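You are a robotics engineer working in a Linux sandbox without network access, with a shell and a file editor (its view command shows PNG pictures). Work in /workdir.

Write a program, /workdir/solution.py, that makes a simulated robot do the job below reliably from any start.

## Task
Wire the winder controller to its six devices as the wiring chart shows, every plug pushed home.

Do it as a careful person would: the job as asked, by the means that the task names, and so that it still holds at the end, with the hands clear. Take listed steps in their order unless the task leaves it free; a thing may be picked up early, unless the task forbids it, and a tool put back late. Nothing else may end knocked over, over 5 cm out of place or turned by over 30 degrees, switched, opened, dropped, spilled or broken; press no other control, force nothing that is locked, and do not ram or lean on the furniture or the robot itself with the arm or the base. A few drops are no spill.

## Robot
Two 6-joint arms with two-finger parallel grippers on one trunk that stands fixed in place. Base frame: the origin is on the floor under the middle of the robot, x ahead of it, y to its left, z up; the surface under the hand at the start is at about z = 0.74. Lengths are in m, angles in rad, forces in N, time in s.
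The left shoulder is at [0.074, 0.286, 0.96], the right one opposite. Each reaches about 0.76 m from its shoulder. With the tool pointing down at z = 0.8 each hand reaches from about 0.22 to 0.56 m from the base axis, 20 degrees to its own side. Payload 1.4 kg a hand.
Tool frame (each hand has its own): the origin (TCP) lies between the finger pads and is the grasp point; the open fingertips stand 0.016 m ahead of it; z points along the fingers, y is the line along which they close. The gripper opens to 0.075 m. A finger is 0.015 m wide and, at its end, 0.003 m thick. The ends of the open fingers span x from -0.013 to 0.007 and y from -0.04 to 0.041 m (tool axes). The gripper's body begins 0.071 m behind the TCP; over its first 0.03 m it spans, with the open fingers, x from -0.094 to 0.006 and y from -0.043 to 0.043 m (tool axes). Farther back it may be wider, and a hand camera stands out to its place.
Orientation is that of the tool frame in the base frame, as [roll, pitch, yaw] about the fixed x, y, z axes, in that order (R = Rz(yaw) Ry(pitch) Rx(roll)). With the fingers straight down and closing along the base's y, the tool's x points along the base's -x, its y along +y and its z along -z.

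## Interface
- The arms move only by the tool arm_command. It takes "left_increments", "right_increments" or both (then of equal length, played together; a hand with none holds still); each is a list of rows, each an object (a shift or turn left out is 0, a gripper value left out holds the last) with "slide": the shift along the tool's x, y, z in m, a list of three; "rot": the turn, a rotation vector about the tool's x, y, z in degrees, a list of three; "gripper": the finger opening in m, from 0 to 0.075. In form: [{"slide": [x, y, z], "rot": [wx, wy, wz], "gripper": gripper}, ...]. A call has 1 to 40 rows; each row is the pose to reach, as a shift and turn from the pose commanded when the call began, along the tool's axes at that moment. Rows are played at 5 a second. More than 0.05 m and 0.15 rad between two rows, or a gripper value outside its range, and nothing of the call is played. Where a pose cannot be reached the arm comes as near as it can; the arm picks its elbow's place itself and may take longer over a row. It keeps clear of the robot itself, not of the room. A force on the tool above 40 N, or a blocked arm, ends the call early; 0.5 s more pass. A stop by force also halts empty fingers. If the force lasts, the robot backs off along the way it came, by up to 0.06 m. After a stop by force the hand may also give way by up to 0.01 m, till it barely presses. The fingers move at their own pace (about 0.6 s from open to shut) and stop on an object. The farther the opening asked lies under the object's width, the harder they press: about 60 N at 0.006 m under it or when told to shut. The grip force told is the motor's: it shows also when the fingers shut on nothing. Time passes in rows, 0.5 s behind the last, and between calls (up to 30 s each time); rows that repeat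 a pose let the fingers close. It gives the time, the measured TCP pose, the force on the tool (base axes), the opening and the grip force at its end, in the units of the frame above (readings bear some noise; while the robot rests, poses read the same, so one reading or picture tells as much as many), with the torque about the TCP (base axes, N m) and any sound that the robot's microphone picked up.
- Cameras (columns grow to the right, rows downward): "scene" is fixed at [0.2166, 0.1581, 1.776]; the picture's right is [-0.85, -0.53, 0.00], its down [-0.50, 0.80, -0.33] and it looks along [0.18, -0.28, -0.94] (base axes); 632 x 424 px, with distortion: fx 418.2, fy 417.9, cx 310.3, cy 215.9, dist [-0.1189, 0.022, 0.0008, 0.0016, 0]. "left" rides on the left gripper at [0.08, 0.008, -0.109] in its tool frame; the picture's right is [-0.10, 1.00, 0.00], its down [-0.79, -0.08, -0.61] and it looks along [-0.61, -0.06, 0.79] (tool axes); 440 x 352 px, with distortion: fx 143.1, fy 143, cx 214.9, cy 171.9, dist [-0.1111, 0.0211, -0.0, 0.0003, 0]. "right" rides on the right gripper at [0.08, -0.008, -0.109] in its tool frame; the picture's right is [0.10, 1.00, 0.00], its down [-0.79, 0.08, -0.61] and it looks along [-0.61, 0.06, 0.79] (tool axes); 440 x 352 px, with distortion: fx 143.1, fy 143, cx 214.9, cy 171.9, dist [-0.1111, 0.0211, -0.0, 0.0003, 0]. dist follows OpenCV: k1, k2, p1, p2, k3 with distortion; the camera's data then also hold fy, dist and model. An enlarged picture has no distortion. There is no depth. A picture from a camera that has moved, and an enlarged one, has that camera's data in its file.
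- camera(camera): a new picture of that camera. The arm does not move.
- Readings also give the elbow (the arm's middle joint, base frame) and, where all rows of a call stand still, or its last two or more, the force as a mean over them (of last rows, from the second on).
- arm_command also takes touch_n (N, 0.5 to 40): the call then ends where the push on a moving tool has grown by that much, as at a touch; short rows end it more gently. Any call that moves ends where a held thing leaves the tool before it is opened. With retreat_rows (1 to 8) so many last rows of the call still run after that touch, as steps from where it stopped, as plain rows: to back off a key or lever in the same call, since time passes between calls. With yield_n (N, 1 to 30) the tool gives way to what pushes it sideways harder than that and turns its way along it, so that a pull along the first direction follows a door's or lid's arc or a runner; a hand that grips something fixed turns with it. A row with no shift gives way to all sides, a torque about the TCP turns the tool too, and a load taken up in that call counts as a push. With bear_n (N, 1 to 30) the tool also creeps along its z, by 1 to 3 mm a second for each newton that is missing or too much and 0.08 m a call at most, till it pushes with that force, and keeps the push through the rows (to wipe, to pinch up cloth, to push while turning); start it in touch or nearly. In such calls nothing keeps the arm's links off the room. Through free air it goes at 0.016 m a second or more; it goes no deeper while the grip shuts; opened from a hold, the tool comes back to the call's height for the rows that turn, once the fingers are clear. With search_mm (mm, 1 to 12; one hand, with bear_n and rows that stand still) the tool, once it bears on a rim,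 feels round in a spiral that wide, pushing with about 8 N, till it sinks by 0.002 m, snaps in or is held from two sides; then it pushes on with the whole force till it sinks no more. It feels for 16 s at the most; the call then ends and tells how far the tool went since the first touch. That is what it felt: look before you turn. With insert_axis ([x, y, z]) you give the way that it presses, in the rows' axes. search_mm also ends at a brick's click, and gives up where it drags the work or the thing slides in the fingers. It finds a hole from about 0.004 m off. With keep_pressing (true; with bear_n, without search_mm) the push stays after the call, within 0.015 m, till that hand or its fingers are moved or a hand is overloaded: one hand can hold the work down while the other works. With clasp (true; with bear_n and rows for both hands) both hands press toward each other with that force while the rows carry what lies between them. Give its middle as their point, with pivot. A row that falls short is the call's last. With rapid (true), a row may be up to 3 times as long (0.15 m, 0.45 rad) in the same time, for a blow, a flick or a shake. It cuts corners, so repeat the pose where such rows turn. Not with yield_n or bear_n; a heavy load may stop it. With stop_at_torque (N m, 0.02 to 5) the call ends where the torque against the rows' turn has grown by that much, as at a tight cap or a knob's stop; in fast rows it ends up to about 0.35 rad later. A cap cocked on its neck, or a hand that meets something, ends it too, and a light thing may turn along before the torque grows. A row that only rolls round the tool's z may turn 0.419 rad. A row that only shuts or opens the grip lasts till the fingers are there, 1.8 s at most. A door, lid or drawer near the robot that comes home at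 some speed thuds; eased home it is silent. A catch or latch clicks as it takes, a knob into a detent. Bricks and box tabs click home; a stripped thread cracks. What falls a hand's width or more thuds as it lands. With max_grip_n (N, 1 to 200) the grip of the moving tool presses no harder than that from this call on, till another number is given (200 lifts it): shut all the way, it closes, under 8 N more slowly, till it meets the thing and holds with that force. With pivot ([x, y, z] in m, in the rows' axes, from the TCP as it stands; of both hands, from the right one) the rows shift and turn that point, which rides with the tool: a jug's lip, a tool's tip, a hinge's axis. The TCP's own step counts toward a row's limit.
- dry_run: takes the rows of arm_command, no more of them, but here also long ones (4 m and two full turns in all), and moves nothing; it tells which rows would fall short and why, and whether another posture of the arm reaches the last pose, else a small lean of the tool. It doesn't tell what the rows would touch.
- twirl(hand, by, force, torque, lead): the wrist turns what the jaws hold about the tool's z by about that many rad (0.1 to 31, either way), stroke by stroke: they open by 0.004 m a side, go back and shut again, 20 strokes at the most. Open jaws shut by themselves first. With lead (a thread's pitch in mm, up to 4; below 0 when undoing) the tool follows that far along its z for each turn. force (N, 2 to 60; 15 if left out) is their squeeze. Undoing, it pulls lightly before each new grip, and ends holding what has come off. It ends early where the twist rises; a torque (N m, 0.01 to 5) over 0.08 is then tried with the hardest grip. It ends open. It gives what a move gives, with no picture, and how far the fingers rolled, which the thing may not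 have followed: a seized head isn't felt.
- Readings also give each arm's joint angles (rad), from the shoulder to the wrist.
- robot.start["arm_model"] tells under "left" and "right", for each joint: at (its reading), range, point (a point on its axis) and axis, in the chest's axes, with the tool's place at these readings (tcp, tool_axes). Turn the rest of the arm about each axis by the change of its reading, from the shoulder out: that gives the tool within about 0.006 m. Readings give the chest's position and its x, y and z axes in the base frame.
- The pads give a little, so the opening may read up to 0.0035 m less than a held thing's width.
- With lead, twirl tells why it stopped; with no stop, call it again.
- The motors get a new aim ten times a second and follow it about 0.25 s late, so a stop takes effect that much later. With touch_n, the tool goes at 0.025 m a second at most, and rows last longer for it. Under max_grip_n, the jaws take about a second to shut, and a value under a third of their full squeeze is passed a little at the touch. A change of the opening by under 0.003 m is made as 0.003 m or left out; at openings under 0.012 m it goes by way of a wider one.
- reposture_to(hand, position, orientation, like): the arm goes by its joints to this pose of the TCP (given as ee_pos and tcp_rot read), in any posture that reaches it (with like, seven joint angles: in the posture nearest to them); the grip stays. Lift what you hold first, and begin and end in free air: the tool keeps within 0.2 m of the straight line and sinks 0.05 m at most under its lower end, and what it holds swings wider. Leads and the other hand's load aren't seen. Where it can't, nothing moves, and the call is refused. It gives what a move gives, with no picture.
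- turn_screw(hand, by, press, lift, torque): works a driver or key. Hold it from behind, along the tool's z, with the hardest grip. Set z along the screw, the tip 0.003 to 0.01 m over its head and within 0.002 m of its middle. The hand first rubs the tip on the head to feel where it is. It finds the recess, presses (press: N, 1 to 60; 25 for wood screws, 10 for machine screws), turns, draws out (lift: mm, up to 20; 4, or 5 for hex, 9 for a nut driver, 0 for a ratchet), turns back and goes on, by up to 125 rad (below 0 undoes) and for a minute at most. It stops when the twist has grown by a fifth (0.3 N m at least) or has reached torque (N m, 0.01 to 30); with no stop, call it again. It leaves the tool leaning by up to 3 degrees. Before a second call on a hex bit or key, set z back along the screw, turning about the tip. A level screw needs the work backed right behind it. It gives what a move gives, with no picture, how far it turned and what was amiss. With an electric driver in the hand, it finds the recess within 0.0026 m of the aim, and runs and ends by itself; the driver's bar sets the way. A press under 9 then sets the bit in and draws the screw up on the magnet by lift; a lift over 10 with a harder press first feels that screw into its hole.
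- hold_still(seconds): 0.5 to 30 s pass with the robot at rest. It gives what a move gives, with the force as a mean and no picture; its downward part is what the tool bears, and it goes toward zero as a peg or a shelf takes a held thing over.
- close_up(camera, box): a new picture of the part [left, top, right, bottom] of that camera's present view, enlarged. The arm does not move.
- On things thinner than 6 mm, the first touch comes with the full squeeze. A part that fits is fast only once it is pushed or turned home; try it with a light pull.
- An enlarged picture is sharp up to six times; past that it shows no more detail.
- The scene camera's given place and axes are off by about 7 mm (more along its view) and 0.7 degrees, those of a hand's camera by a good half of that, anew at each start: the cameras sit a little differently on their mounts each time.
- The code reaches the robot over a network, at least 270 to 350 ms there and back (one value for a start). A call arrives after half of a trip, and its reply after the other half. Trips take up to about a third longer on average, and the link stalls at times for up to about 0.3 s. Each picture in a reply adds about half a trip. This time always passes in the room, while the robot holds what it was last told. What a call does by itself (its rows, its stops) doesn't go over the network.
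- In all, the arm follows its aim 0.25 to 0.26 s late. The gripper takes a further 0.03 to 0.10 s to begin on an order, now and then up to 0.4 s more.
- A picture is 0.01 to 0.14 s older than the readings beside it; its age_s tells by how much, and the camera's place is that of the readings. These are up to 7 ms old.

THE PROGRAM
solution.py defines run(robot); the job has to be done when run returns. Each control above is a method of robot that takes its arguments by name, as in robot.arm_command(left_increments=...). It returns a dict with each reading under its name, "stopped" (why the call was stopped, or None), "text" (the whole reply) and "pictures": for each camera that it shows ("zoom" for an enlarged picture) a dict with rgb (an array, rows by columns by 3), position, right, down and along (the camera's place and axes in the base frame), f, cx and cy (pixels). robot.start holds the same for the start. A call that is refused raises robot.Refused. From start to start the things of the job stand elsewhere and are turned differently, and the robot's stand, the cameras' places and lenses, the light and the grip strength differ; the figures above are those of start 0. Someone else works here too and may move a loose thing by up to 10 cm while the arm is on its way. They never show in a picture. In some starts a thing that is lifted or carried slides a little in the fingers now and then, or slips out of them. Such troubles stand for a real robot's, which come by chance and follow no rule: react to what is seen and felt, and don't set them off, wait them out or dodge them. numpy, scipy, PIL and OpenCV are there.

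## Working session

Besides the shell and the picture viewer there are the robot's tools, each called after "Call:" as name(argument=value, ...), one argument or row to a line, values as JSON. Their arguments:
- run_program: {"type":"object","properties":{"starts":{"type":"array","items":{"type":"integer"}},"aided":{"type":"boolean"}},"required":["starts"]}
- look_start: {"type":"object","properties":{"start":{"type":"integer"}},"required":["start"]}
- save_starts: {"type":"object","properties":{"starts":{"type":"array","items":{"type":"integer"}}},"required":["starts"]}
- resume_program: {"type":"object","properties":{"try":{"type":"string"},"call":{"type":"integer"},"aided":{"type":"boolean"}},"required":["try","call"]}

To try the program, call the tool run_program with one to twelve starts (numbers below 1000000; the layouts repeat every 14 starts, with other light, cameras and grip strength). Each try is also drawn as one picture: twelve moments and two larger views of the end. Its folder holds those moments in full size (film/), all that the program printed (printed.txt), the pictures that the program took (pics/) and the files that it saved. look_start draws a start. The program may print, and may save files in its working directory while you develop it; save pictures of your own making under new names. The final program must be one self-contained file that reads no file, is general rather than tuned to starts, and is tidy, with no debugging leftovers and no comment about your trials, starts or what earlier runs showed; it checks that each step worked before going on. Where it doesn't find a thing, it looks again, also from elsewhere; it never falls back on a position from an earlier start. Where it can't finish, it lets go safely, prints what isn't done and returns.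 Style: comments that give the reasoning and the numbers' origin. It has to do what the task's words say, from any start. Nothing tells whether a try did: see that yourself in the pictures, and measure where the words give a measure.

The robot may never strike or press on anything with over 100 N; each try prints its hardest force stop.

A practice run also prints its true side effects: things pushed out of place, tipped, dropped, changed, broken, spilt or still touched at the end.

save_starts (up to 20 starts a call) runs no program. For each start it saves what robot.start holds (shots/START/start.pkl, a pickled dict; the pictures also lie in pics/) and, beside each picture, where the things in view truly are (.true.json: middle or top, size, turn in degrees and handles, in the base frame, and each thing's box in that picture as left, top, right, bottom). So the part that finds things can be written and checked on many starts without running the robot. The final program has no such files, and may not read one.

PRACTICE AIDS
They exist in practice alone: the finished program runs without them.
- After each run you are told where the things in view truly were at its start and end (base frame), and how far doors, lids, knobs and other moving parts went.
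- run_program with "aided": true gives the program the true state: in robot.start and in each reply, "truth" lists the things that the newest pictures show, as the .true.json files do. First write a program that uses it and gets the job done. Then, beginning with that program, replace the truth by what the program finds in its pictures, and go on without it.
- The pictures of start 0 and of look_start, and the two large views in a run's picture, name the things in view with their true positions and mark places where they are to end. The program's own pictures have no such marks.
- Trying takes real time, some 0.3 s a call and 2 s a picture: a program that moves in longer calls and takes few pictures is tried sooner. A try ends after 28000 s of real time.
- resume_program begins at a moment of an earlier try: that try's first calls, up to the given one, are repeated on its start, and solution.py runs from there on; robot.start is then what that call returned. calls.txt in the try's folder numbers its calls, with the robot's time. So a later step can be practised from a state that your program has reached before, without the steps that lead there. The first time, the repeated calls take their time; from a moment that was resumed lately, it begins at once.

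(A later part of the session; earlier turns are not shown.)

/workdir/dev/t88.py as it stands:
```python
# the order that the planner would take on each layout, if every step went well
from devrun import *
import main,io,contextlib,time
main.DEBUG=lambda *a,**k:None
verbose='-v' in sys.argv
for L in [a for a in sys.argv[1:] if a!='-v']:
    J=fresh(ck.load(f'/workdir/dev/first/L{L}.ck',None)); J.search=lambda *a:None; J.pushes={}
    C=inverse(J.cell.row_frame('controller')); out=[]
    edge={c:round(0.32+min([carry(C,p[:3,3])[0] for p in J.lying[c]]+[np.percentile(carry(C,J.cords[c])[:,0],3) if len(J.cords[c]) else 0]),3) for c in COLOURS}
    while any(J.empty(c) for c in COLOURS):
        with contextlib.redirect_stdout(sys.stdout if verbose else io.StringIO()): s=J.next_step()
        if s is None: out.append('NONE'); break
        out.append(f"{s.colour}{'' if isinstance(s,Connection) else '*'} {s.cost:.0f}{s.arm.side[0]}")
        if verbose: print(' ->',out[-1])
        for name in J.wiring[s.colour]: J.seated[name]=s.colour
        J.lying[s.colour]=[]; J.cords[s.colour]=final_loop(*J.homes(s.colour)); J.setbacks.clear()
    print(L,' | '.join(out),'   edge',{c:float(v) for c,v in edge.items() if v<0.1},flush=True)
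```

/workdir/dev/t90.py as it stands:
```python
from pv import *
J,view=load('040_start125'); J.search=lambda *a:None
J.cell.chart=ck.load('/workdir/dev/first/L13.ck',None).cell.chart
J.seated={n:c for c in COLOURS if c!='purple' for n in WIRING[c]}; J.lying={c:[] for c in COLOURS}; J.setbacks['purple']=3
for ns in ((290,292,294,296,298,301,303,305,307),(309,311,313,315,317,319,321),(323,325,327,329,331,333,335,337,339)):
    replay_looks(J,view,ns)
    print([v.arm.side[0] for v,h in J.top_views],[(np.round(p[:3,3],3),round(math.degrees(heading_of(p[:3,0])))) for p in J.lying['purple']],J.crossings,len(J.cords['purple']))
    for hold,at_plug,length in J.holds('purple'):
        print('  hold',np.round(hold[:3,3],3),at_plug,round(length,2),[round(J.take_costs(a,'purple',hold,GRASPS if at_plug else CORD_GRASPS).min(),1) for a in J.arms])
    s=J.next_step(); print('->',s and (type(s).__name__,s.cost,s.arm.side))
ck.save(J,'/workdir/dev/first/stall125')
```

```bash
cd /workdir; cat src/60_bench.py src/45_cords.py
```

```text
# ---- Looking round and getting about -------------------------------------------------------
# The controller stands ahead of the robot and the devices to both sides: the inward heading of each row.
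ROW_HEADING = {"controller": 0.0, "left": rad(90), "right": rad(-90)}
BENCH_MIDDLE = np.array([0.39, -0.08, SOCKET_Z])   # the middle of the hands' reach, as the survey's first aim


class Bench:
    """What is known of the bench, and the moves that keep clear of it."""

    def __init__(self, robot):
        self.robot = robot
        self.left, self.right = self.arms = [Arm(robot, side) for side in ("left", "right")]
        self.cell = Cell(self.arms)
        self.lying = {colour: [] for colour in COLOURS}    # frames of the loose plugs that have been seen
        self.cords = {}                                    # colour -> points along that lead
        self.crossings = np.zeros((0, 3))                  # where a cord runs over a loose plug
        self.top_views = []                                # since anything was last moved, each with its hidden pixels
        self.seated = {}                                   # a socket's name (row, place in the row) -> colour
        self.unsure = {}                                   # of those, the ones to be looked at -> how far out is too far

    def socket(self, name):
        return self.cell.sockets(name[0])[name[1]]

    def seats(self, colour):
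        return [seat(self.socket(name))[:3, 3] for name in self.seated if self.seated[name] == colour]

    def fixed(self, berth=True):
        plugs = [(seat(self.socket(name)), *PLUG_BOX) for name in self.seated]
        return Boxes([*[BERTH] * berth, *furniture(self.cell), *plugs])

    def before_controller(self, back, side):
        """Places on the bench, by their distance from the controller's face and to the left of its middle."""
        return carry(self.cell.row_frame("controller"), np.stack(np.broadcast_arrays(-back, side, LYING_Z - SOCKET_Z), -1))

    def travel(self, arm, goal, opening=None, held=None, tether=None, step=0.045):
        """Sends the hand to a pose by the shortest of some ways that keeps clear.

        held: a plug's frame in the tool's; tether: a point, and how far from it the hand may get.
        """
        if goal is not arm.rest:
            self.park(self.arms[arm is self.left])
        points = hand_points(arm, max(arm.width, opening or 0))
        if held is not None:
            points = np.concatenate([points, carry(held, PLUG_POINTS)])
        # Loose plugs and the cords' arches count as a layer over the bench.
        obstacles = Boxes([*self.fixed().boxes, (np.eye(4), (-1, -2, 0), (2, 2, BENCH_Z + 0.03))])
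        start = arm.end
        ends = obstacles.clearance(np.array([start, goal]), points)
        best = math.inf, None
        for rise, by_joints, detour in itertools.product((0, 0.03, 0.07, 0.12, 0.2), (False, True), (0, 0.05, 0.12)):
            height = min(start[2, 3], goal[2, 3]) + rise
            first, last = (shifted(end, UP * max(0.0, height - end[2, 3])) for end in (start, goal))
            middle = between(first, last, 0.5)
            middle = shifted(middle, detour * unit(flat(BENCH_MIDDLE - 0.05 * AHEAD - middle[:3, 3])))
            vias = [via for via in (first, *([middle] if detour else []), last)
                    if min(sum(gap(via, end)) for end in (start, goal)) > 0.001] + [goal]
            length = sum(gap(a, b)[0] for a, b in zip([start, *vias], vias)) + 0.02 * by_joints
            if length < best[0]:
                path = arm.path(vias, step, by_joints)
                cost = length + self.way_cost(arm, path, obstacles, points, ends, tether)
                best = min(best, (cost, path), key=lambda item: item[0])
        if best[0] > 50:
            raise Trouble(f"no clear way for the {arm.side} hand")
        arm.add(best[1], opening)

    @staticmethod
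    def way_cost(arm, path, obstacles, points, ends, tether):
        """In m of detour. Near its ends a way need have no more room than they have."""
        start = arm.end
        path = np.concatenate([[arm.solve(start)], path])
        steps = np.abs(np.diff(path, axis=0)).max()
        tools = arm.reached(np.linspace(path[:-1], path[1:], 3)[1:].swapaxes(0, 1).reshape(-1, 6))
        if steps > 0.5 or arm.room(tools).min() < min(0.01, arm.room(start) - 0.01):
            return 100.0
        if tether:
            drawn = norm(tools[:, :3, 3] - tether[0])
            if drawn.max() > max(tether[1], drawn[0] + 0.003, drawn[-1] + 0.003):
                return 100.0
        away = norm(tools[:, None, :3, 3] - [start[:3, 3], tools[-1, :3, 3]])
        wanted = np.minimum(0.03, (ends + 0.3 * away).min(1) - 0.002)
        lack = np.maximum(wanted - obstacles.clearance(tools, points), 0).max()
        return 100.0 if lack > 0.018 else 20 * lack + max(0.0, steps - 0.2)

    def park(self, arm):
        if not arm.parked:
            self.travel(arm, arm.rest)
            arm.arrive()
            arm.parked = True

    def view_of(self, arm, point, heading, slant, distance, zoom):
        """A picture of a point from a slant, with the fingers open; None where the arm cannot get there."""
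        tool = arm.viewpoint(point, heading, slant, distance)
        if tool is None:
            return None
        self.travel(arm, tool, FULL_OPEN)
        return arm.look(point, zoom)

    def find_row(self, arm, row, slant, distance, zoom):
        """Looks till a picture shows the row whole: again at the rings it saw, else along the bench for some."""
        heading = ROW_HEADING[row]
        inward, along = level(heading), level(heading + rad(90))
        first = (self.cell.row_frame(row)[:3, 3] if row in self.cell.rows
                 else BENCH_MIDDLE + inward * (0.14 if row == "controller" else 0.34))
        aims = [first + a * inward + b * along for a, b in ((0, 0), (0, 0.1), (0, -0.1), (0.1, 0), (-0.1, 0))]
        for attempt in range(8):
            aim = aims.pop(0) if aims else first
            view = self.view_of(arm, aim, heading + rad(12 * (attempt // 2 % 3) * (-1) ** attempt),
                                rad(slant), distance, zoom * 0.95 ** attempt)
            if view is not None:
                if row in self.cell.add(view):
                    return view
                rings = [carry(view.camera, ring[1]) for ring in view.rings if ring[0] == row]
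                if rings:                          # their middle lies toward the missing ones, as seen from the aim
                    aims.insert(0, np.r_[(1.5 * np.mean(rings, 0) - 0.5 * aim)[:2], SOCKET_Z])
        raise Trouble(f"the {row} sockets were not found")

    def survey(self):
        """Each hand looks at all three rows; the sockets and both arms' errors are fitted to what they saw."""
        # Row, swing off its heading and slant (degrees), distance, zoom. A swung look need not show the row whole.
        looks = {self.right: [("controller", 0, 62, 0.36, 1.9), ("controller", 20, 52, 0.3, 2), ("right", 0, 52, 0.3, 2),
                              ("right", 30, 48, 0.28, 2), ("left", 0, 60, 0.4, 2.4)],
                 self.left: [("right", 0, 62, 0.45, 3), ("controller", -20, 62, 0.34, 1.9), ("left", 0, 46, 0.3, 2),
                             ("left", -35, 50, 0.3, 2)]}
        for arm in looks:
            tips = []
            for row, swing, slant, distance, zoom in looks[arm]:
                if swing == 0:
                    self.find_row(arm, row, slant, distance, zoom)
                elif view := self.view_of(arm, self.cell.row_frame(row)[:3, 3], ROW_HEADING[row] + rad(swing),
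                                          rad(slant), distance, zoom):
                    self.cell.add(view)
                if len(tips) < 3:
                    tips.append(arm.look(carry(arm.tool, finger_apexes(0).mean(0)), 4))
            rays = find_apexes(tips)
            if rays is not None:
                self.cell.apexes[arm] = finger_apexes(tips[0].width), rays
        misfit = self.cell.fit()
        if misfit > 1.5:                           # pictures that agree leave under 0.5
            self.cell = Cell(self.arms)
            raise Trouble("the pictures of the sockets do not agree")
        for view in self.cell.views:
            self.note_plugs(view)
        print(f"survey: misfit {misfit:.2f}", {row: np.round(numbers, 3).tolist() for row, numbers in self.cell.rows.items()})  # dbg

    def chart_views(self):
        """Pictures of the chart, and a place near it: first the scene camera's, then the hands'.
        Each camera looks wide at first, and then at where the bars were seen."""
        place = carry(self.cell.row_frame("controller"), CHART_MIDDLE)
        for arm in self.arms:
            self.park(arm)
        scene = View(self.robot.start["pictures"]["scene"])
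        for extent in (CHART_RANGE, CHART_EXTENT):
            outline = scene.project(place + extent)
            box = np.clip([outline.min(0), outline.max(0)], 0, scene.rgb.shape[1::-1]).ravel().tolist()
            view = View(self.robot.close_up(camera="scene", box=box)["pictures"]["zoom"])
            place = chart_middle(view, place)
        yield view, place
        for arm, (slant, zoom) in itertools.product(self.arms, ((55, 1.7), (45, 2.1), (60, 2.1))):
            # The lower rows are the nearer and take more of the picture, so it is centred a row lower.
            if view := self.view_of(arm, place - 0.03 * UP, 0.0, rad(slant), 0.38, zoom):
                place = chart_middle(view, place)
                yield view, place

    def read_chart(self):
        """The wiring that the chart shows: colour -> the names of its two sockets."""
        devices = [(row, k) for row in ("left", "right") for k in range(ROW_COUNT[row])]
        labels, readings = {name: [] for name in devices}, []

        def note_labels(views):
            for view, name in itertools.product(filter(None, views), devices):
                if norm(view.eye - self.socket(name)[:3, 3]) < 0.4 and (text := device_label(view, self.socket(name))):
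                    labels[name].append(text)

        note_labels(self.cell.views)
        for count, (view, place) in enumerate(self.chart_views()):
            DEBUG(view, "chart")  # dbg
            readings += chart_readings(view, place)
            if count == 1:                         # the labels may be to blame, so they get a closer look too
                note_labels([self.view_of(arm, carry(self.cell.row_frame(arm.side), LABEL_MIDDLE), 0.0, rad(20), 0.28, 2.5)
                             for arm in self.arms])
            if match := match_chart(readings, labels):
                wiring, self.cell.chart = match
                print("chart at", np.round(carry(inverse(self.cell.row_frame("controller")), self.cell.chart[:3, 3]), 3), round(math.degrees(heading_of(self.cell.chart[:3, 0]))))  # dbg
                return wiring
        raise Trouble("the wiring chart could not be read")

    def hidden(self, view):
        """The pixels of the controller, chart and devices, and of the fingers."""
        return hull_mask(view, Boxes(furniture(self.cell)).solids(), 2) | masks_of(view)["fingers"]

    def note_plugs(self, view):
        """Brings the list of loose plugs up to date with what a view shows."""
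        hidden = hull_mask(view, self.fixed(berth=False).solids(), 1)

        def in_sight(plug):
            pixels = view.project(carry(plug, [[TAIL, 0, 0], [0, 0, 0], [NUT_FRONT, 0, 0]]))
            covered = pick_pixels(view, hidden | masks_of(view)["fingers"], pixels, outside=True)
            return not covered.any() and norm(plug[:3, 3] - view.eye) < 0.45

        view.plugs = {}
        for colour in COLOURS:
            count, known = 2 - len(self.seats(colour)), self.lying[colour]
            # A plug that is partly hidden by a cord is believed only where one was seen before.
            found = [fit_lying(view, plug)[0] for score, plug in (find_plugs(view, colour, hidden) if count else [])
                     if score > (0.4 if any(alike(plug, old) for old in known) else 0.7)]
            unseen = [old for old in known if not in_sight(old) and all(gap(old, plug)[0] > 0.03 for plug in found)]
            view.plugs[colour], self.lying[colour] = found, (found + unseen)[:count]

    def look_down(self, aim, heading=0.0, slant=rad(12)):
        """Notes the plugs round a place on the bench, with the hand that is out if that can get near enough."""
        for arm, nearer in itertools.product(sorted(self.arms, key=lambda arm: arm.parked), (0.0, 0.07, 0.14)):
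            tool = arm.viewpoint(aim + nearer * unit(flat(arm.chain.point[0] - aim)), heading, slant, 0.36, 30)
            if tool is not None:
                self.travel(arm, tool, FULL_OPEN)
                # The picture's far part is the wider, so it is centred beyond the aim.
                view = arm.look(aim + 0.02 * level(heading), 2.1 + 3 * nearer)
                self.note_plugs(view)
                self.top_views.append((view, self.hidden(view)))
                return

    def note_cords(self):
        plugs = [*itertools.chain(*self.lying.values()), *(seat(self.socket(name)) for name in self.seated)]
        for colour in COLOURS:
            points, eyes = [np.zeros((0, 3))], [np.zeros((0, 3))]
            for view, hidden in self.top_views:
                # Nuts and pins glint as white as the white cord.
                metal = colour == "white" and hull_mask(view, [part for plug in plugs
                                                               for part in plug_solids(plug, 0.002)[:2]])
                seen = cord_points(view, colour, hidden | metal)
                back, side, _ = carry(inverse(self.cell.row_frame("controller")), seen).T
                points.append(seen[(-0.32 < back) & (back < 0.07) & (np.abs(side) < 0.42)])
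                eyes.append(0 * points[-1] + view.eye)
            self.cords[colour] = raise_arches(np.concatenate(points), np.concatenate(eyes), self.seats(colour))
        # A cord that runs over a plug is as much in the way as an arch.
        self.crossings = np.reshape([plug[:3, 3] + 0.012 * UP for view, hidden in self.top_views for colour in COLOURS
                                     for plug in view.plugs[colour] if crossed(view, colour, plug, hidden)], (-1, 3))

    def look_round(self):
        """Two views from above bring the loose plugs and all cords up to date."""
        hand, self.top_views = min(self.arms, key=lambda arm: arm.parked).end[:3, 3], []
        for aim in sorted(self.before_controller(0.17, np.array([0.17, -0.17])), key=lambda aim: norm(aim - hand)):
            self.look_down(aim)
        self.note_cords()
        [DEBUG(view, "top", lying=self.lying, cords=self.cords, crossings=self.crossings) for view, hidden in self.top_views]  # dbg

    def search(self, colour):
        """Looks along the near edge, farther out and from aside, till a lead's loose plugs and most cord are seen."""
        for back, side, heading, slant in ((0.24, 0.15, 90, 20), (0.24, -0.15, -90, 20), (0.0, 0.3, 0, 22),
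                                           (0.0, -0.3, 0, 22), (0.25, 0.0, 0, 5), (0.1, 0.0, 40, 30), (0.1, 0.0, -40, 30)):
            seen = len(np.unique(np.round(flat(self.cords[colour]) / 0.02), axis=0)) * 0.02
            if len(self.lying[colour]) + len(self.seats(colour)) < 2 or seen < 0.7 * LEAD_SPAN:
                self.look_down(self.before_controller(back, side), rad(heading), rad(slant))
                self.note_cords()
                DEBUG(self.top_views[-1][0], "top", lying=self.lying, cords=self.cords, crossings=self.crossings)  # dbg


# ---- Cords in pictures -------------------------------------------------------------------
# A cord is stiff and arches from a seated plug: the length along it, and its height over the bench there.
ARCH = (0.0, 0.09, 0.17, 0.24), (SOCKET_Z - BENCH_Z, 0.036, 0.016, CORD_RADIUS)
RAISED_Z = BENCH_Z + 0.008                         # the fingertips can get past a cord that is lower than this


def cord_labels(view, colour, hidden):
    """The connected patches of a colour, less specks and glints."""
    mask = (masks_of(view)[colour] & ~hidden).astype(np.uint8)
    if colour in ("orange", "yellow"):             # red and orange blur into the green through these hues
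        mask = cv2.morphologyEx(mask, cv2.MORPH_OPEN, np.ones((3, 3)))
    _, labels, sizes, _ = cv2.connectedComponentsWithStats(mask)
    return np.where(sizes[labels, cv2.CC_STAT_AREA] >= 20, labels, 0)


def cord_points(view, colour, hidden):
    """Points of a lead as if it lay flat on the bench, one to each 5 mm square."""
    points = view.on_level(np.argwhere(cord_labels(view, colour, hidden))[:, ::-1], BENCH_Z + CORD_RADIUS)
    _, square, count = np.unique(np.round(points / 0.005), axis=0, return_inverse=True, return_counts=True)
    return np.column_stack([np.bincount(square.ravel(), column, len(count)) / count for column in points.T])


def lengths_along(points, start):
    """How far along a cord each of its points is from the start; hidden stretches are bridged the shortest way."""
    distances = cdist(*[np.vstack([start, points])] * 2) + 1e-6
    links = np.where(distances < 0.014, distances, minimum_spanning_tree(distances).toarray())
    return dijkstra(links, directed=False, indices=0)[1:]


def raise_arches(points, eyes, seats):
    """Moves a cord's points up their lines of sight to the height that the cord has so near its seated plugs."""
    for _ in range(3 if seats and len(points) else 0):
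        height = BENCH_Z + np.interp(np.min([lengths_along(points, seat) for seat in seats], 0), *ARCH)
        points = points + (eyes - points) * ((height - points[:, 2]) / (eyes - points)[:, 2])[:, None]
    return points


def crossed(view, colour, plug, hidden):
    """Whether another cord runs over the plug: 12 mm2 of it show on the plug, and it goes on beside it."""
    inner, outer = (hull_mask(view, plug_solids(plug, margin)[:2]) for margin in (-0.002, 0.004))
    for other in COLOURS:
        if other != colour and masks_of(view)[other][inner].any():
            labels = cord_labels(view, other, hidden)
            on_plug = labels[inner & (labels > 0)]
            if np.isin(on_plug, labels[~outer]).sum() * view.pixel_size(plug[:3, 3]) ** 2 > 12e-6:
                return True
    return False


def straight_stretch(points, near):
    """A frame on the cord near a point, as if a plug lay there; None where the cord isn't plain and flat."""
    points = points[norm(flat(points - near)) < 0.018]
    if len(points) < 5 or points[:, 2].max() > RAISED_Z:
        return None
    _, spread, axes = np.linalg.svd(flat(points - points.mean(0)) / math.sqrt(len(points)))
    return frame(flat(points.mean(0)) + LYING_Z * UP, axes[0]) if spread[0] > 0.008 and spread[1] < 0.0022 else None


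def final_loop(first, second):
    """Where a cord will lie between two seats: a curve that leaves both along their axes, at the cord's length."""
    share = np.linspace(0, 1, 81)[:, None]
    for reach in np.arange(0.05, 0.4, 0.01):
        a, b, c, d = (carry(end, -back * AHEAD) for end, back in ((first, 0), (first, reach), (second, reach), (second, 0)))
        points = (1 - share) ** 3 * a + 3 * share * (1 - share) * ((1 - share) * b + share * c) + share ** 3 * d
        along = np.r_[0, norm(np.diff(points, axis=0)).cumsum()]
        if along[-1] > LEAD_SPAN - 0.01:
            break
    return flat(points) + np.outer(BENCH_Z + np.interp(np.minimum(along, along[-1] - along), *ARCH), UP)
```

```bash
cd /workdir; cat src/70_hands.py
```

```text
# ---- Handling a lead -----------------------------------------------------------------------
PIN_LENGTH = PIN_TIP - NUT_FRONT
PLUG_WIDTH = 0.0135, 0.0165                        # the 16 mm barrel reads 15; a cord caught beside it adds 2.5
CORD_WIDTH = 0.001, 0.0055                         # the pads give, so the 4.4 mm cord reads less
IN_HAND_SPREAD = np.array([0.004, 0.0007, 0.002, 0.1, 0.03])     # flat pads leave a plug free in their plane only
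TWISTS = np.radians([0, 6, 12, 6, 0, -6, -12, -6])
BEFORE_FACE = -0.008                               # from here the camera sees both the pin and the hole
# Limits of the depth as read: a canted pin wedges at 4 to 6 mm, and one that is short of its catch is 8 mm in.
ON_RIM, WEDGED, HOME = 0.0025, 0.007, 0.0098
BESIDE_HOLE = 0.0045                               # a pin in the hole reads at most 3 mm off its axis
# How far a plug may seem to stand out: half way to one short of its catch, or less if it was not heard to snap in.
MOST_OUT, MOST_OUT_UNHEARD = 0.002, 0.001
HELD_BACK = 0.025                                  # a pull of 8 N holds the hand back this far; a free one errs by 10 mm
# Ways to draw a lead off the controller before it is lifted: distances before the face, and heights over the bench.
# Lifted at the wall, it would jam under the seated plugs; behind it, in the crack under the housing.
OFF_THE_FRONT = (0.2, 0.1), (0.22, 0.3)
OFF_THE_BACK = (-0.2, 0.035), (-0.2, 0.04), (-0.2, 0.045), (-0.13, 0.15), (-0.1, 0.25)


class Push:
    """A held plug on its way into a socket. Depths are those of the pin's tip inside the face.

    A cant of two degrees jams the pin against any push that the arm can give. The soft wrist tips by
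    that much for each 7 mm that its aim lies beyond the pin, so the aim only ever sweeps up from
    behind, while the force comes from winding up the joints. Twisting to and fro frees the rest.
    """

    def __init__(self, arm, socket, held, roll):
        self.arm, self.socket, self.held, self.roll = arm, socket, held, roll
        self.aside = np.zeros(3)                   # how far off the hole's middle the pin is to meet the face

    def tool_at(self, depth, twist=0.0):
        return seat(self.socket) @ back_by(PIN_LENGTH - np.asarray(depth)) @ rolled(self.roll + twist) @ inverse(self.held)

    @property
    def tip(self):
        return carry(inverse(self.socket) @ self.arm.tool @ self.held, PIN_TIP * AHEAD)

    @property
    def depth(self):
        """As the motors read it, which is too deep by 0.4 mm for each newton of push."""
        return self.tip[0]

    def past(self, depth):
        """Whether the pin is that deep in the hole, and has not merely slid along the face."""
        return self.depth > depth and norm(self.tip[1:]) < BESIDE_HOLE

    def bear(self, depths, forces=0.0, twisting=False, aside=0.0, slope=0.0):
        """Adds rows that aim at these depths and bear along the socket, or on a slope down from it, with these forces."""
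        depths, forces = np.broadcast_arrays(depths, forces)
        free = twisting * TWISTS[self.arm.room(self.tool_at(ON_RIM, TWISTS)) > 0.02]
        twists = np.clip(np.resize(TWISTS, len(depths)), free.min(initial=0), free.max(initial=0))
        path = self.arm.solve(shifted(self.tool_at(depths, twists), aside))
        self.arm.add(path, winding=self.arm.winding(path, self.held[:3, 3],
                                                    np.outer(forces, self.socket[:3, 0] - slope * UP)))

    def enter(self):
        """Takes bearings just before the face till the pin is near the hole, then sets it in with a light push.

        The aim never goes back: joints that reverse would take up their friction, each in its own time.
        """
        for _ in range(4):
            self.bear(np.clip(self.depth, [-0.005, -0.003], 0.0), aside=self.aside)
            self.arm.play()
            STATE(self, "before")  # dbg
            self.arm.take_bearings()
            if norm((self.tip - self.aside @ self.socket[:3, :3])[1:]) < BESIDE_HOLE:
                break
        self.bear(np.clip(self.depth, [-0.0005, 0.0015, 0.0015], 0.0015), aside=self.aside)
        self.bear(np.linspace(0.001, 0.003, 9), np.minimum(np.arange(3, 12), 8), twisting=True, aside=self.aside)

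    def drive(self, depth):
        """Pushes on from a depth, ever harder; tells whether the plug was heard to snap in."""
        for force, least in ((24, ON_RIM), (29, WEDGED), (33, HOME)):      # the robot stops at 40 N
            end = np.clip(depth + 0.002, 0.01, PIN_LENGTH)
            self.bear(np.linspace(depth, end, 13), force * np.minimum(np.linspace(0.45, 1.4, 13), 1), twisting=True)
            self.bear([end, end], [10, 3])         # eased off, the depth reads true
            self.arm.play()
            STATE(self, f"drive {force}")  # dbg
            if "snap" in self.arm.heard or not self.past(least):
                break
            depth = self.depth - 0.002
        # A pin that slid away over the face will slide the same way again: from farther back, that takes it over the hole.
        if self.depth < ON_RIM:
            self.aside -= 0.0015 * self.socket[:3, 1:3] @ unit(self.tip[1:])
        return "snap" in self.arm.heard

    def withdraw(self, forces=(2, 6, 12), slope=0.0):
        """Draws the pin out, pulling harder as long as it sticks; tells whether it came."""
        for force in forces:
            self.bear([self.depth - 0.003], np.linspace(0, -force, 9), twisting=True, slope=slope)
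            self.arm.play()
            STATE(self, f"pull {force}")  # dbg
            if self.depth < -0.002:
                return True
        return False


class Hands(Bench):
    """Taking, laying and plugging in. Each of these checks itself, and raises Trouble if it didn't work."""

    def pinch(self, arm, tool, grasp, widths, up):
        """Goes down to a grasp's pose and shuts the fingers."""
        # The fingers narrow while their tips are still above any cord that lies alongside, so as not to catch it.
        above = shifted(tool, max(0.0, grasp.depth - 0.001) * up)
        arm.follow([shifted(tool, 0.02 * up), above, above], grasp.opening, step=0.01)
        arm.play()
        short = (arm.tool - above)[:3, 3] @ up
        if short < 0.005:
            arm.grip(grasp.narrow)
            arm.follow([shifted(tool, -0.001 * up)] * 3)
            arm.grip(0.0)
            arm.play()
        print("  down", np.round((arm.tool - tool)[:3, 3] * 1000, 1), f"short {short * 1000:.1f} width {arm.width * 1000:.1f}", arm.hitch or "")  # dbg
        if not widths[0] < arm.width < widths[1]:
            DEBUG(arm.look(tool[:3, 3], 2), "bad grip")  # dbg
            self.let_go(arm, up)
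            raise Trouble("the fingers were held up" if short >= 0.005 else "the fingers shut on the wrong thing")

    def lift(self, arm, lying, grasp, widths):
        """Takes what lies on the bench with this frame, and draws the hand back the way it came."""
        up = lying[:3, :3] @ grasp.way
        self.pinch(arm, lying @ grasp.take, grasp, widths, up)
        arm.follow([shifted(arm.end, norm(HOVER) * up)], step=0.02)

    def hover(self, arm, lying, grasp):
        """Sends the hand over what it is to take, with the fingers wide of the camera's view unless the trunk is near."""
        tool, opening = hovering(lying, grasp), max(0.045, grasp.opening)
        if TRUNK.clearance(tool, hand_points(arm, FULL_OPEN)) < 0.02:
            opening = grasp.opening
            arm.grip(opening)
            arm.arrive()
        self.travel(arm, tool, opening)

    def take_plug(self, arm, colour, plug, grasp):
        """Picks a plug up and gives its frame in the tool's."""
        self.hover(arm, plug, grasp)
        view = arm.look(plug[:3, 3], 3.5)
        self.note_plugs(view)
        DEBUG(view, "hover", plug=(view.plugs[colour] or [plug])[0])  # dbg
        near = [other for other in view.plugs[colour] if alike(plug, other)]
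        if not near:
            raise Trouble(f"the {colour} plug is no longer where it was seen")
        print("  plug", np.round(near[0][:3, 3] * 1000, 1), "moved", np.round((near[0] - plug)[:3, 3] * 1000, 1))  # dbg
        self.lift(arm, near[0], grasp, PLUG_WIDTH)
        self.lying[colour] = [other for other in self.lying[colour] if other is not near[0]]
        return inverse(grasp.hold)

    def take_cord(self, arm, colour, stretch, grasp):
        """Picks a cord up at a straight stretch."""
        self.hover(arm, stretch, grasp)
        view = arm.look(stretch[:3, 3], 2.5)
        DEBUG(view, "cord", plug=stretch)  # dbg
        # A cord that is draped over another is higher than was assumed, and so was seen some way off its place.
        points = cord_points(view, colour, self.hidden(view))
        seen = straight_stretch(points, min(points, key=lambda point: norm(point - stretch[:3, 3]), default=stretch[:3, 3]))
        if seen is None or gap(seen, stretch)[0] > 0.03 or abs(seen[:3, 0] @ stretch[:3, 0]) < 0.9:
            raise Trouble(f"the {colour} cord is no longer where it was seen")
        self.lift(arm, shifted(stretch, seen[:3, 3] - stretch[:3, 3]), grasp, CORD_WIDTH)

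    @staticmethod
    def held_plug(view, colour, held):
        """How a plug truly lies in the fingers: its frame in the tool's, and the share of its edges that bear this out."""
        if view.width < PLUG_WIDTH[0]:
            raise Trouble(f"the {colour} plug slipped out of the fingers")
        expected = view.tool @ held
        plug, share = fit_plug(view, expected, expected, IN_HAND_SPREAD)
        if share < 0.75:                           # it may have slid or tipped, farther than a fit reaches
            slides = np.array(list(itertools.product(np.arange(-0.016, 0.0161, 0.002), [0],
                                                     np.arange(-0.008, 0.0081, 0.002))))
            plugs = (expected @ pose(turn(ACROSS, np.radians(np.arange(-60, 61, 6)))[:, None], slides)).reshape(-1, 4, 4)
            starts = plugs[np.argsort(-plug_likeness(view, colour, plugs))[:24:3]]
            other, more = max((fit_plug(view, start, start, IN_HAND_SPREAD) for start in starts), key=lambda fit: fit[1])
            if more > max(0.7, share + 0.1):
                plug, share = other, more
            print(f"  other fit {more:.2f}")  # dbg
        moved = inverse(expected) @ plug  # dbg
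        print("  in hand", np.round(moved[:3, 3] * 1000, 1), np.round(np.degrees(turn_vector(moved[:3, :3])), 1), f"{share:.2f}", view.width)  # dbg
        return inverse(view.tool) @ plug, share

    @staticmethod
    def let_go(arm, way):
        """Opens the fingers with no load on them, and draws the hand back."""
        arm.follow([arm.end] * 2)
        arm.grip(0.028)
        arm.follow([shifted(arm.end, 0.045 * way)], step=0.02)

    def put_down(self, arm, held, plug, tether=None):
        """Lays the held plug on the bench and lets go of it."""
        tool = plug @ inverse(held)
        self.travel(arm, shifted(tool, HOVER), held=held, tether=tether)
        arm.follow([shifted(tool, 0.002 * UP)], step=0.015)
        self.let_go(arm, UP)
        arm.arrive()

    def move_lead(self, arm, tool, held, step):
        """Takes a held lead as near to a pose as the arm allows; a pose that has no room is left out."""
        tool, cost = eased(arm, tool)
        print("  lay", np.round(tool[:3, 3], 3), f"{cost:.1f}") if cost else None  # dbg
        if cost < 50 and self.fixed().clearance(tool, hand_points(arm, arm.width)) > 0.01:
            self.travel(arm, tool, held=held, step=step)

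    def draw_out(self, arm, colour, length, top, held):
        """Lifts a lead out from under other cords till it hangs, and on to the top pose. One that is caught is
        slackened and pulled from elsewhere, and in the end put back."""
        start, to_controller = arm.end, inverse(self.cell.row_frame("controller"))
        beyond, side, _ = carry(to_controller, start[:3, 3])
        cord = carry(to_controller, self.cords[colour])
        at_wall = ((cord[:, 0] > -0.06) & (np.abs(cord[:, 1]) < 0.22)).any()
        way = OFF_THE_BACK if beyond > 0.04 else OFF_THE_FRONT
        pulls = [(way if at_wall or beyond > 0.04 else (), side), (way, side + math.copysign(0.12, side)),
                 (OFF_THE_FRONT, -side / 2)]
        # A plugged-in lead that spans this one rides up on its far plug, and slips off within 0.17 m.
        clear = 0.17 if self.seated else 0.05
        for way, side in pulls:
            tool = start
            for back, height in way:
                tool = pose(start[:3, :3], flat(self.before_controller(back, side)) + (BENCH_Z + min(height, length)) * UP)
                self.move_lead(arm, tool, held, 0.025)
                if arm.hitch and arm.play():       # a stop has left the command unsure, and here the lead is slack again
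                    arm.take_bearings()
            for tool, step in ((hoisted(arm, tool, tool[:3, 3], length, clear), 0.04), (top, 0.025)):
                self.move_lead(arm, tool, held, step)
                aim = arm.end
                free = arm.play() and gap(arm.tool, aim)[0] < HELD_BACK
                print("  hoist", np.round(aim[:3, 3], 3), np.round((arm.tool - aim)[:3, 3] * 1000), arm.force, arm.width, arm.hitch or "")  # dbg
                if arm.width < CORD_WIDTH[0]:
                    raise Trouble(f"the {colour} lead slipped out of the fingers")
                if not free:
                    break
            else:
                return arm.take_bearings()
        self.travel(arm, start, held=held)
        arm.follow([shifted(start, -0.6 * HOVER)])
        self.let_go(arm, UP)
        arm.arrive()
        raise Caught(f"the {colour} lead is caught")

    def lay(self, arm, colour, length, spot, end, held):
        """Draws a lead out, and lays it down on top of the others.

        The plug at that length from the hand touches down on the spot; the hand ends at the end pose.
        """
        top = hoisted(arm, end, spot, length)
        self.draw_out(arm, colour, length, top, held)
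        # The hand comes down in an arc round the spot with the lead nearly taut: slack would topple the plug any way.
        away, radius = flat(end[:3, 3] - spot), 0.92 * length
        out = 0.7 * min(radius, norm(away))
        halfway = flat(spot) + out * unit(away) + (BENCH_Z + math.sqrt(radius ** 2 - out ** 2)) * UP
        self.move_lead(arm, shifted(top, -0.035 * UP), held, 0.015)
        self.move_lead(arm, pose(between(top, end, 0.5)[:3, :3], halfway), held, 0.035)
        self.travel(arm, end, held=held, step=0.03)

    def insert(self, arm, colour, name, held, tether):
        """Pushes the held plug home and lets go of it."""
        push = Push(arm, self.socket(name), held, push_cost(arm, self.socket(name), inverse(held), self.fixed())[1])
        self.travel(arm, push.tool_at(PIN_LENGTH - LEAD_IN), held=held, tether=tether)
        for _ in range(4):
            arm.follow([push.tool_at(BEFORE_FACE)], step=0.0125)
            view = arm.look(push.socket[:3, 3], 4)
            if gap(view.tool, push.tool_at(BEFORE_FACE))[0] > HELD_BACK + 0.01:
                raise Caught(f"the {colour} lead does not reach its socket")
            push.held, share = self.held_plug(view, colour, push.held)
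            seen, score = fit_socket(view, name[0], push.socket, view.tool @ push.held)
            print("  socket", np.round((inverse(push.socket) @ seen)[:3, 3] * 1000, 1), f"{score:.2f}", "depth", round(push.depth * 1000, 1))  # dbg
            DEBUG(view, "near", plug=view.tool @ push.held, socket=seen)  # dbg
            if score > 0.7:
                push.socket = seen
            elif share < 0.6:
                raise Trouble(f"the {colour} plug has shifted in the fingers")
            home = push.tool_at(PIN_LENGTH)
            if min(arm.room(home), self.fixed().clearance(home, hand_points(arm, arm.width))) < 0:
                raise Trouble(f"the {colour} plug cannot be pushed home as it is held")
            # After a large correction the pin's place is looked at once more.
            if gap(view.tool, push.tool_at(BEFORE_FACE))[1] > rad(6):
                continue
            push.enter()
            snapped = push.drive(0.001)
            if snapped or push.past(HOME) or not push.withdraw():
                self.seated[name] = colour
                if not snapped:
                    self.unsure[name] = MOST_OUT_UNHEARD
                return self.leave(push)
            # With a run-up, every joint has taken up its friction by the time of the next look.
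            arm.follow([push.tool_at(-0.024)], step=0.01)
        raise Trouble(f"the {colour} plug did not go home")

    def leave(self, push):
        """Takes the load off a plug that is in its socket, and lets go of it."""
        push.bear([min(push.depth + 0.001, PIN_LENGTH)])
        self.let_go(push.arm, -push.arm.end[:3, 2])

    def take_seated(self, arm, name, grasp, out):
        """Takes hold of a plug that stands so far out of its socket."""
        roll = push_cost(arm, self.socket(name), grasp.hold, self.fixed())[1]
        plug = seat(self.socket(name)) @ back_by(out)
        up = (plug @ rolled(roll))[:3, 2]
        self.travel(arm, shifted(plug @ rolled(roll) @ grasp.hold, 0.04 * up), 0.045)
        view = arm.look(plug[:3, 3], 3.5)
        seen, score = fit_socket(view, name[0], self.socket(name), plug)
        DEBUG(view, "again", plug=plug, socket=seen)  # dbg
        socket = seen if score > 0.7 else self.socket(name)
        plug = seat(socket) @ back_by(out) @ rolled(roll)
        self.pinch(arm, plug @ grasp.hold, grasp, PLUG_WIDTH, up)
        return Push(arm, socket, inverse(arm.tool) @ plug, roll)

    def push_again(self, arm, name, grasp, out):
        push = self.take_seated(arm, name, grasp, out)
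        push.drive(PIN_LENGTH - out - 0.002)
        self.leave(push)

    def unplug(self, arm, name, grasp):
        """Pulls a plug out of its socket and gives its frame in the tool's."""
        self.unsure[name] = MOST_OUT
        push = self.take_seated(arm, name, grasp, 0.0)
        # Set free, the wound-up wrist swings back by 5 mm a newton and a third as far down: hence small steps, and upward.
        if not push.withdraw((16, 19, 22, 25, 28, 32), slope=0.35):
            self.leave(push)
            raise Trouble(f"the {self.seated[name]} plug did not come out")
        del self.seated[name], self.unsure[name]
        arm.follow([shifted(push.tool_at(PIN_LENGTH - LEAD_IN), 0.03 * UP)], step=0.015)
        if arm.play():
            arm.take_bearings()
        return push.held
```

```bash
cd /workdir; cat src/40_plugs.py; cat t90.py; cat t88.py
```

```text
# ---- Plugs in pictures -------------------------------------------------------------------
BENCH_GREEN = np.float32([0.56, 1, 0.74])          # red, green and blue, in a light that shows the white lead white
# Hue and half its range, in degrees.
HUES = {"red": (358, 13), "orange": (23, 11), "yellow": (49, 14), "blue": (213, 20), "purple": (272, 33)}
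COLOURS = [*HUES, "white"]
# The plug's radius along its axis, the cord included, for telling what it hides.
PROFILE = np.array([(-0.05, CORD_RADIUS + 0.001), (TAIL, CONE_RADII[0]), (BARREL_REAR - 1e-5, CONE_RADII[1]),
                    (BARREL_REAR, BARREL_RADIUS), (BARREL_FRONT, BARREL_RADIUS), (BARREL_FRONT + 1e-5, NUT_RADIUS),
                    (NUT_FRONT, NUT_RADIUS), (NUT_FRONT + 1e-5, PIN_RADIUS), (PIN_TIP, PIN_RADIUS)])


def colour_masks(rgb):
    """Which pixels have each lead's colour, and which the grey of metal. The bench tells the colour cast and brightness."""
    rgb = cv2.GaussianBlur(rgb, (0, 0), 0.8) / 255
    green = rgb[rgb[..., 1] > 1.15 * rgb[..., ::2].max(2) + 0.02]
    bench = np.median(green, 0) if len(green) > 0.05 * rgb[..., 0].size else 0.5 * BENCH_GREEN
    hue, saturation, value = cv2.split(cv2.cvtColor(rgb * BENCH_GREEN * bench[1] / bench, cv2.COLOR_RGB2HSV))
    masks = {name: (np.abs((hue - middle + 180) % 360 - 180) < half) & (saturation > 0.3) & (value > 0.15)
             for name, (middle, half) in HUES.items()}
    masks["grey"] = (saturation < 0.3) & (value > 0.5 * bench[1])
    masks["white"] = (saturation < 0.22) & (value > 1.2 * bench[1])
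    return masks


def hull_mask(view, solids, margin=0):
    """The pixels covered by convex solids, each given by its corners."""
    mask = np.zeros(view.rgb.shape[:2], np.uint8)
    for corners in solids:
        if (carry(inverse(view.camera), corners)[:, 2] > 0.02).all():
            cv2.fillConvexPoly(mask, cv2.convexHull(np.round(view.project(corners)).astype(np.int32)), 1)
    return cv2.dilate(mask, np.ones((2 * margin + 1,) * 2)) > 0


def finger_mask(view, margin=2):
    sections = carry(view.tool, finger_sections(view.width))
    return hull_mask(view, np.concatenate([sections[:, 1:], sections[:, :-1]], 2).reshape(-1, 8, 3), margin)


def pick_pixels(view, mask, pixels, outside=False):
    rows, columns = (np.clip(np.round(pixels[..., k]).astype(int), 0, mask.shape[1 - k] - 1) for k in (1, 0))
    return np.where(view.inside(pixels), mask[rows, columns], outside)


def facing(plug, eye):
    """The plug's frame, rolled so that its z points toward the eye."""
    axis = plug[..., :3, 0]
    across = unit(np.cross(eye - plug[..., :3, 3], axis))
    return pose(np.stack([axis, across, np.cross(axis, across)], -1), plug[..., :3, 3])


def surface(along, radius, angles):
    """Points round the axis in a facing frame; angle 0 faces the eye."""
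    along, radius, angles = np.broadcast_arrays(np.reshape(along, (-1, 1)), np.reshape(radius, (-1, 1)), angles)
    return np.stack([along, radius * np.sin(angles), radius * np.cos(angles)], -1).reshape(-1, 3)


PROBES = {"barrel": surface([-0.015, -0.01, -0.005, 0, 0.005], BARREL_RADIUS, np.radians([-50, 0, 50])),
          "cone": surface([-0.031, -0.026, -0.022], [CORD_RADIUS, 0.004, 0.005], [0.0]),
          "nut": surface([0.0105, 0.014], NUT_RADIUS, np.radians([-45, 0, 45])),
          "pin": surface([0.02, 0.025], PIN_RADIUS, [0.0]),
          "beside": surface([-0.027, -0.014, -0.005, 0.004], [0.0095, 0.011, 0.011, 0.011], np.radians([-90, 90]))}


def plug_likeness(view, colour, plugs):
    """0 to 1 for each of the poses: a coloured barrel and cone, a grey nut and pin, and nothing like it beside."""
    frames, masks = facing(plugs, view.eye)[..., None, :, :], masks_of(view)
    pixels = {part: view.project(carry(frames, points)) for part, points in PROBES.items()}
    light = {part: sample(view.rgb[..., 1], pixels[part]) for part in pixels}
    score = 1.0
    for part, where in pixels.items():
        coloured = pick_pixels(view, masks[colour], where)
        if colour == "white" and part != "barrel":     # the nut is a duller white
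            coloured &= light[part] > 0.83 * np.median(light["barrel"], -1, keepdims=True)
        good = {"barrel": coloured, "cone": coloured, "beside": ~coloured}.get(
            part, pick_pixels(view, masks["grey"], where) & ~coloured)
        shown = ~pick_pixels(view, masks["fingers"], where, outside=True)
        # A hidden probe counts as half a hit.
        share = np.where(shown, good, 0.5).mean(-1)
        score = score * {"barrel": share ** 2, "cone": 0.5 + share / 2, "pin": 0.7 + 0.3 * share}.get(part, share)
    return score


def masks_of(view):
    if not hasattr(view, "masks"):
        view.masks = dict(colour_masks(view.rgb), fingers=finger_mask(view) if hasattr(view, "tool") else None)
    return view.masks


def find_plugs(view, colour, hidden):
    """Plugs of a colour that lie on the bench, as (likeness, frame); hidden masks the pixels of other things."""
    mask = cv2.morphologyEx((masks_of(view)[colour] & ~hidden).astype(np.uint8), cv2.MORPH_CLOSE, np.ones((3, 3)))
    depth = cv2.distanceTransform(mask, cv2.DIST_L2, 5)
    rows, columns = np.nonzero((depth > 2.5) & (depth == cv2.dilate(depth, np.ones((5, 5)))))
    places = view.on_level(np.column_stack([columns, rows]), LYING_Z)
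    radii = depth[rows, columns] * view.pixel_size(places)
    found, tried = [], []
    for k in np.argsort(-radii):
        # A barrel is 8 mm in radius, a cord 2; farther off than 0.55 m a plug is too small to judge.
        if (0.005 < radii[k] < 0.013 and norm(places[k] - view.eye) < 0.55
                and all(norm(places[k] - other) > 0.007 for other in tried)):
            tried.append(places[k])
            axes = level(np.radians(np.arange(0, 360, 7.5)))[:, None]
            plugs = frame(places[k] + axes * np.linspace(-0.006, 0.016, 12)[:, None], axes).reshape(-1, 4, 4)
            scores = plug_likeness(view, colour, plugs)
            best = plugs[scores > 0.97 * scores.max()] if scores.max() > 0.3 else []
            if len(best):
                found.append((scores.max(), frame(best[:, :3, 3].mean(0), unit(best[:, :3, 0].mean(0)))))
    plugs = []
    for score, plug in sorted(found, key=lambda item: -item[0]):
        if all(norm(plug[:3, 3] - other[:3, 3]) > 0.016 for _, other in plugs):
            plugs.append((score, plug))
    return plugs


def alike(plug, other):
    """Whether two sightings are of a plug that hasn't moved, within what a view from above can tell."""
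    distance, angle = gap(plug, other)
    return distance < 0.015 and angle < rad(20)


def plug_edges(plug, eye):
    """Points on the edges of a plug that the eye can see, and points just beyond them along those edges."""
    seen_from = facing(plug, eye)
    eye = carry(inverse(seen_from), eye)
    points, ahead = [], []
    for first, last, count in ((1, 2, 5), (3, 4, 12), (5, 6, 3), (7, 8, 4)):       # outlines of the four parts
        along, radius = np.linspace(PROFILE[first], PROFILE[last], count + 2).T
        slope = (radius[-1] - radius[0]) / (along[-1] - along[0])
        angle = math.acos(np.clip((radius[0] + slope * (eye[0] - along[0])) / eye[2], -1, 1))
        points.append(surface(along[1:-1], radius[1:-1], [-angle, angle]))
        ahead.append(surface(along[2:], radius[2:], [-angle, angle]))
    for along, radius in ((BARREL_REAR, BARREL_RADIUS), (BARREL_FRONT, BARREL_RADIUS if eye[0] < 0 else NUT_RADIUS),
                          (NUT_FRONT, NUT_RADIUS), (PIN_TIP - 0.0007, PIN_RADIUS - 0.0002)):
        points.append(surface(along, radius, CIRCLE))
        ahead.append(surface(along, radius, CIRCLE + 0.02))
    points, ahead = np.concatenate(points), np.concatenate(ahead)
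    sight = points + unit(eye - points) * np.arange(0.001, 0.04, 0.001)[:, None, None]
    seen = (norm(sight[..., 1:]) > np.interp(sight[..., 0], *PROFILE.T, right=0) - 0.0001).all(0)
    local = inverse(plug) @ seen_from
    return carry(local, points[seen]), carry(local, ahead[seen])


def fit_plug(view, plug, expected, spread):
    """Fits a plug's frame to the edges in a view; also gives the share of its edges that were found.

    It is drawn toward the expected frame, by the spread of the shift (x, y, z) and the turn (y, z) in that frame.
    """
    image = cv2.GaussianBlur(view.rgb, (0, 0), 0.7)
    millimetre = 0.001 / view.pixel_size(plug[:3, 3])

    def moved(numbers):
        return expected @ pose(turn(np.r_[0, numbers[3:]]), numbers[:3])

    start = inverse(expected) @ plug
    numbers, share = np.r_[start[:3, 3], -math.asin(start[2, 0]), heading_of(start[:3, 0])], 0.0
    for reach in (2.5, 2.0, 1.5, 1.0, 0.8, 0.8):   # mm to each side of where an edge should be
        points, ahead = plug_edges(moved(numbers), view.eye)
        pixels = view.project(carry(moved(numbers), points))
        normals = unit(view.project(carry(moved(numbers), ahead)) - pixels) @ [[0, 1], [-1, 0]]
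        shown = ~pick_pixels(view, masks_of(view)["fingers"], pixels, outside=True)
        if shown.sum() < 25:
            return plug, 0.0
        points, pixels, normals = points[shown], pixels[shown], normals[shown]
        steps = np.linspace(-1, 1, 41)[:, None] * max(reach * millimetre, 2.0)
        strength = norm(np.gradient(sample(image, pixels + steps[..., None] * normals), steps[:, 0], axis=0))
        # The strongest change of colour across the edge counts, a near one more than a far one.
        peak = (strength * (1 - 0.5 * (steps / steps[-1]) ** 2)).argmax(0)
        height = np.take_along_axis(strength, peak[None], 0)[0]
        weight = (np.abs(steps - steps[peak, 0]) < 2) * np.maximum(strength - 0.7 * height, 0) + 1e-9
        offsets = (steps * weight).sum(0) / weight.sum(0) / millimetre
        trust = np.clip(height / 8, 0, 1) * (peak % 40 > 0)
        slopes = np.column_stack([dot(view.project(carry(moved(numbers + 1e-5 * change), points)) - pixels, normals)
                                  for change in np.eye(5)]) / 1e-5 / millimetre
        step = np.zeros(5)
        for _ in range(6):
            # Neighbouring points err together, so each counts as less sure (0.6 mm) than it is.
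            weight = trust / (1 + ((offsets - slopes @ step) / (0.35 * reach)) ** 2) / 0.6 ** 2
            step = np.linalg.solve((slopes.T * weight) @ slopes + np.diag(spread ** -2.0),
                                   (slopes.T * weight) @ offsets - numbers / spread ** 2)
        numbers = numbers + step
        share = np.mean((np.abs(offsets - slopes @ step) < max(0.45, 0.7 / millimetre)) & (trust > 0.4))
    return moved(numbers), float(share)


def fit_lying(view, plug):
    # It may rest on a cord or a base plate, and the arm's calibration is good to about 2 mm.
    lying = frame(np.r_[plug[:2, 3], LYING_Z], level(heading_of(plug[:3, 0])))
    return fit_plug(view, plug, lying, np.array([0.02, 0.02, 0.002, 0.04, 0.5]))


def plug_solids(plug, margin=0.0005):
    """Corners of convex solids that cover a plug: pin, nut and barrel, cone and the start of the cord."""
    parts = ((NUT_FRONT, PIN_TIP, PIN_RADIUS), (BARREL_REAR, NUT_FRONT, NUT_RADIUS), (-0.04, BARREL_REAR, CONE_RADII[1]))
    return [carry(plug, surface([rear, front], radius + margin, CIRCLE[::3])) for rear, front, radius in parts]


def fit_socket(view, row, socket, *plugs):
    """A socket's frame shifted within its face onto the ring as seen past the plugs, and the correlation (up to 1)."""
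    hidden = masks_of(view)["fingers"] | hull_mask(view, [part for plug in plugs for part in plug_solids(plug)], 1)
    step, half, play = 0.0002, 100, 30             # a patch 40 mm across that may be shifted by 6 mm
    z, y = np.mgrid[-half - play:half + play + 1, -half - play:half + play + 1] * step
    radius = np.hypot(y, z)
    # The light parts: round the hole and outside the controller's dark ring, or the device's white ring.
    light = ((radius > 0.0056) & (radius < 0.0096) | (radius > RING_RADIUS[row]) if row == "controller"
             else (radius > 0.0094) & (radius < RING_RADIUS[row]))
    pattern = cv2.GaussianBlur(light.astype(np.float32), (0, 0), 2)
    y, z, radius = (grid[play:-play, play:-play] for grid in (y, z, radius))
    pixels = view.project(carry(socket, np.stack([0 * y, y, z], -1)))
    shown = (~pick_pixels(view, hidden, pixels, outside=True) & (radius < half * step)).astype(np.float32)
    if shown.mean() < 0.05:
        return socket, 0.0
    patch = np.log(sample(view.rgb @ np.float32([0.2, 0.2, 0.6]), pixels) + 25).astype(np.float32)
    scores = np.nan_to_num(cv2.matchTemplate(pattern, patch, cv2.TM_CCOEFF_NORMED, mask=shown), posinf=0)
    best = np.unravel_index(scores.argmax(), scores.shape)
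    return socket @ pose(np.eye(3), [0, (play - best[1]) * step, (play - best[0]) * step]), float(scores.max())


def standing_out(view, row, socket, colour):
    """How far a plug of that colour stands out of a socket; None if the view shows none there."""
    for _ in range(2):
        socket = fit_socket(view, row, socket, seat(socket), seat(socket) @ back_by(0.008))[0]
    plugs = seat(socket) @ back_by(np.arange(-0.003, 0.0131, 0.001))
    likeness = plug_likeness(view, colour, plugs)
    if likeness.max() < 0.25:
        return None
    # The hole keeps the plug on the socket's axis, so only its depth is free.
    plug = fit_plug(view, plugs[likeness > 0.97 * likeness.max()].mean(0), seat(socket),
                    np.array([0.01, 0.0004, 0.0004, 0.02, 0.02]))[0]
    return -carry(inverse(seat(socket)), plug[:3, 3])[0]

cat: t90.py: No such file or directory
cat: t88.py: No such file or directory
```

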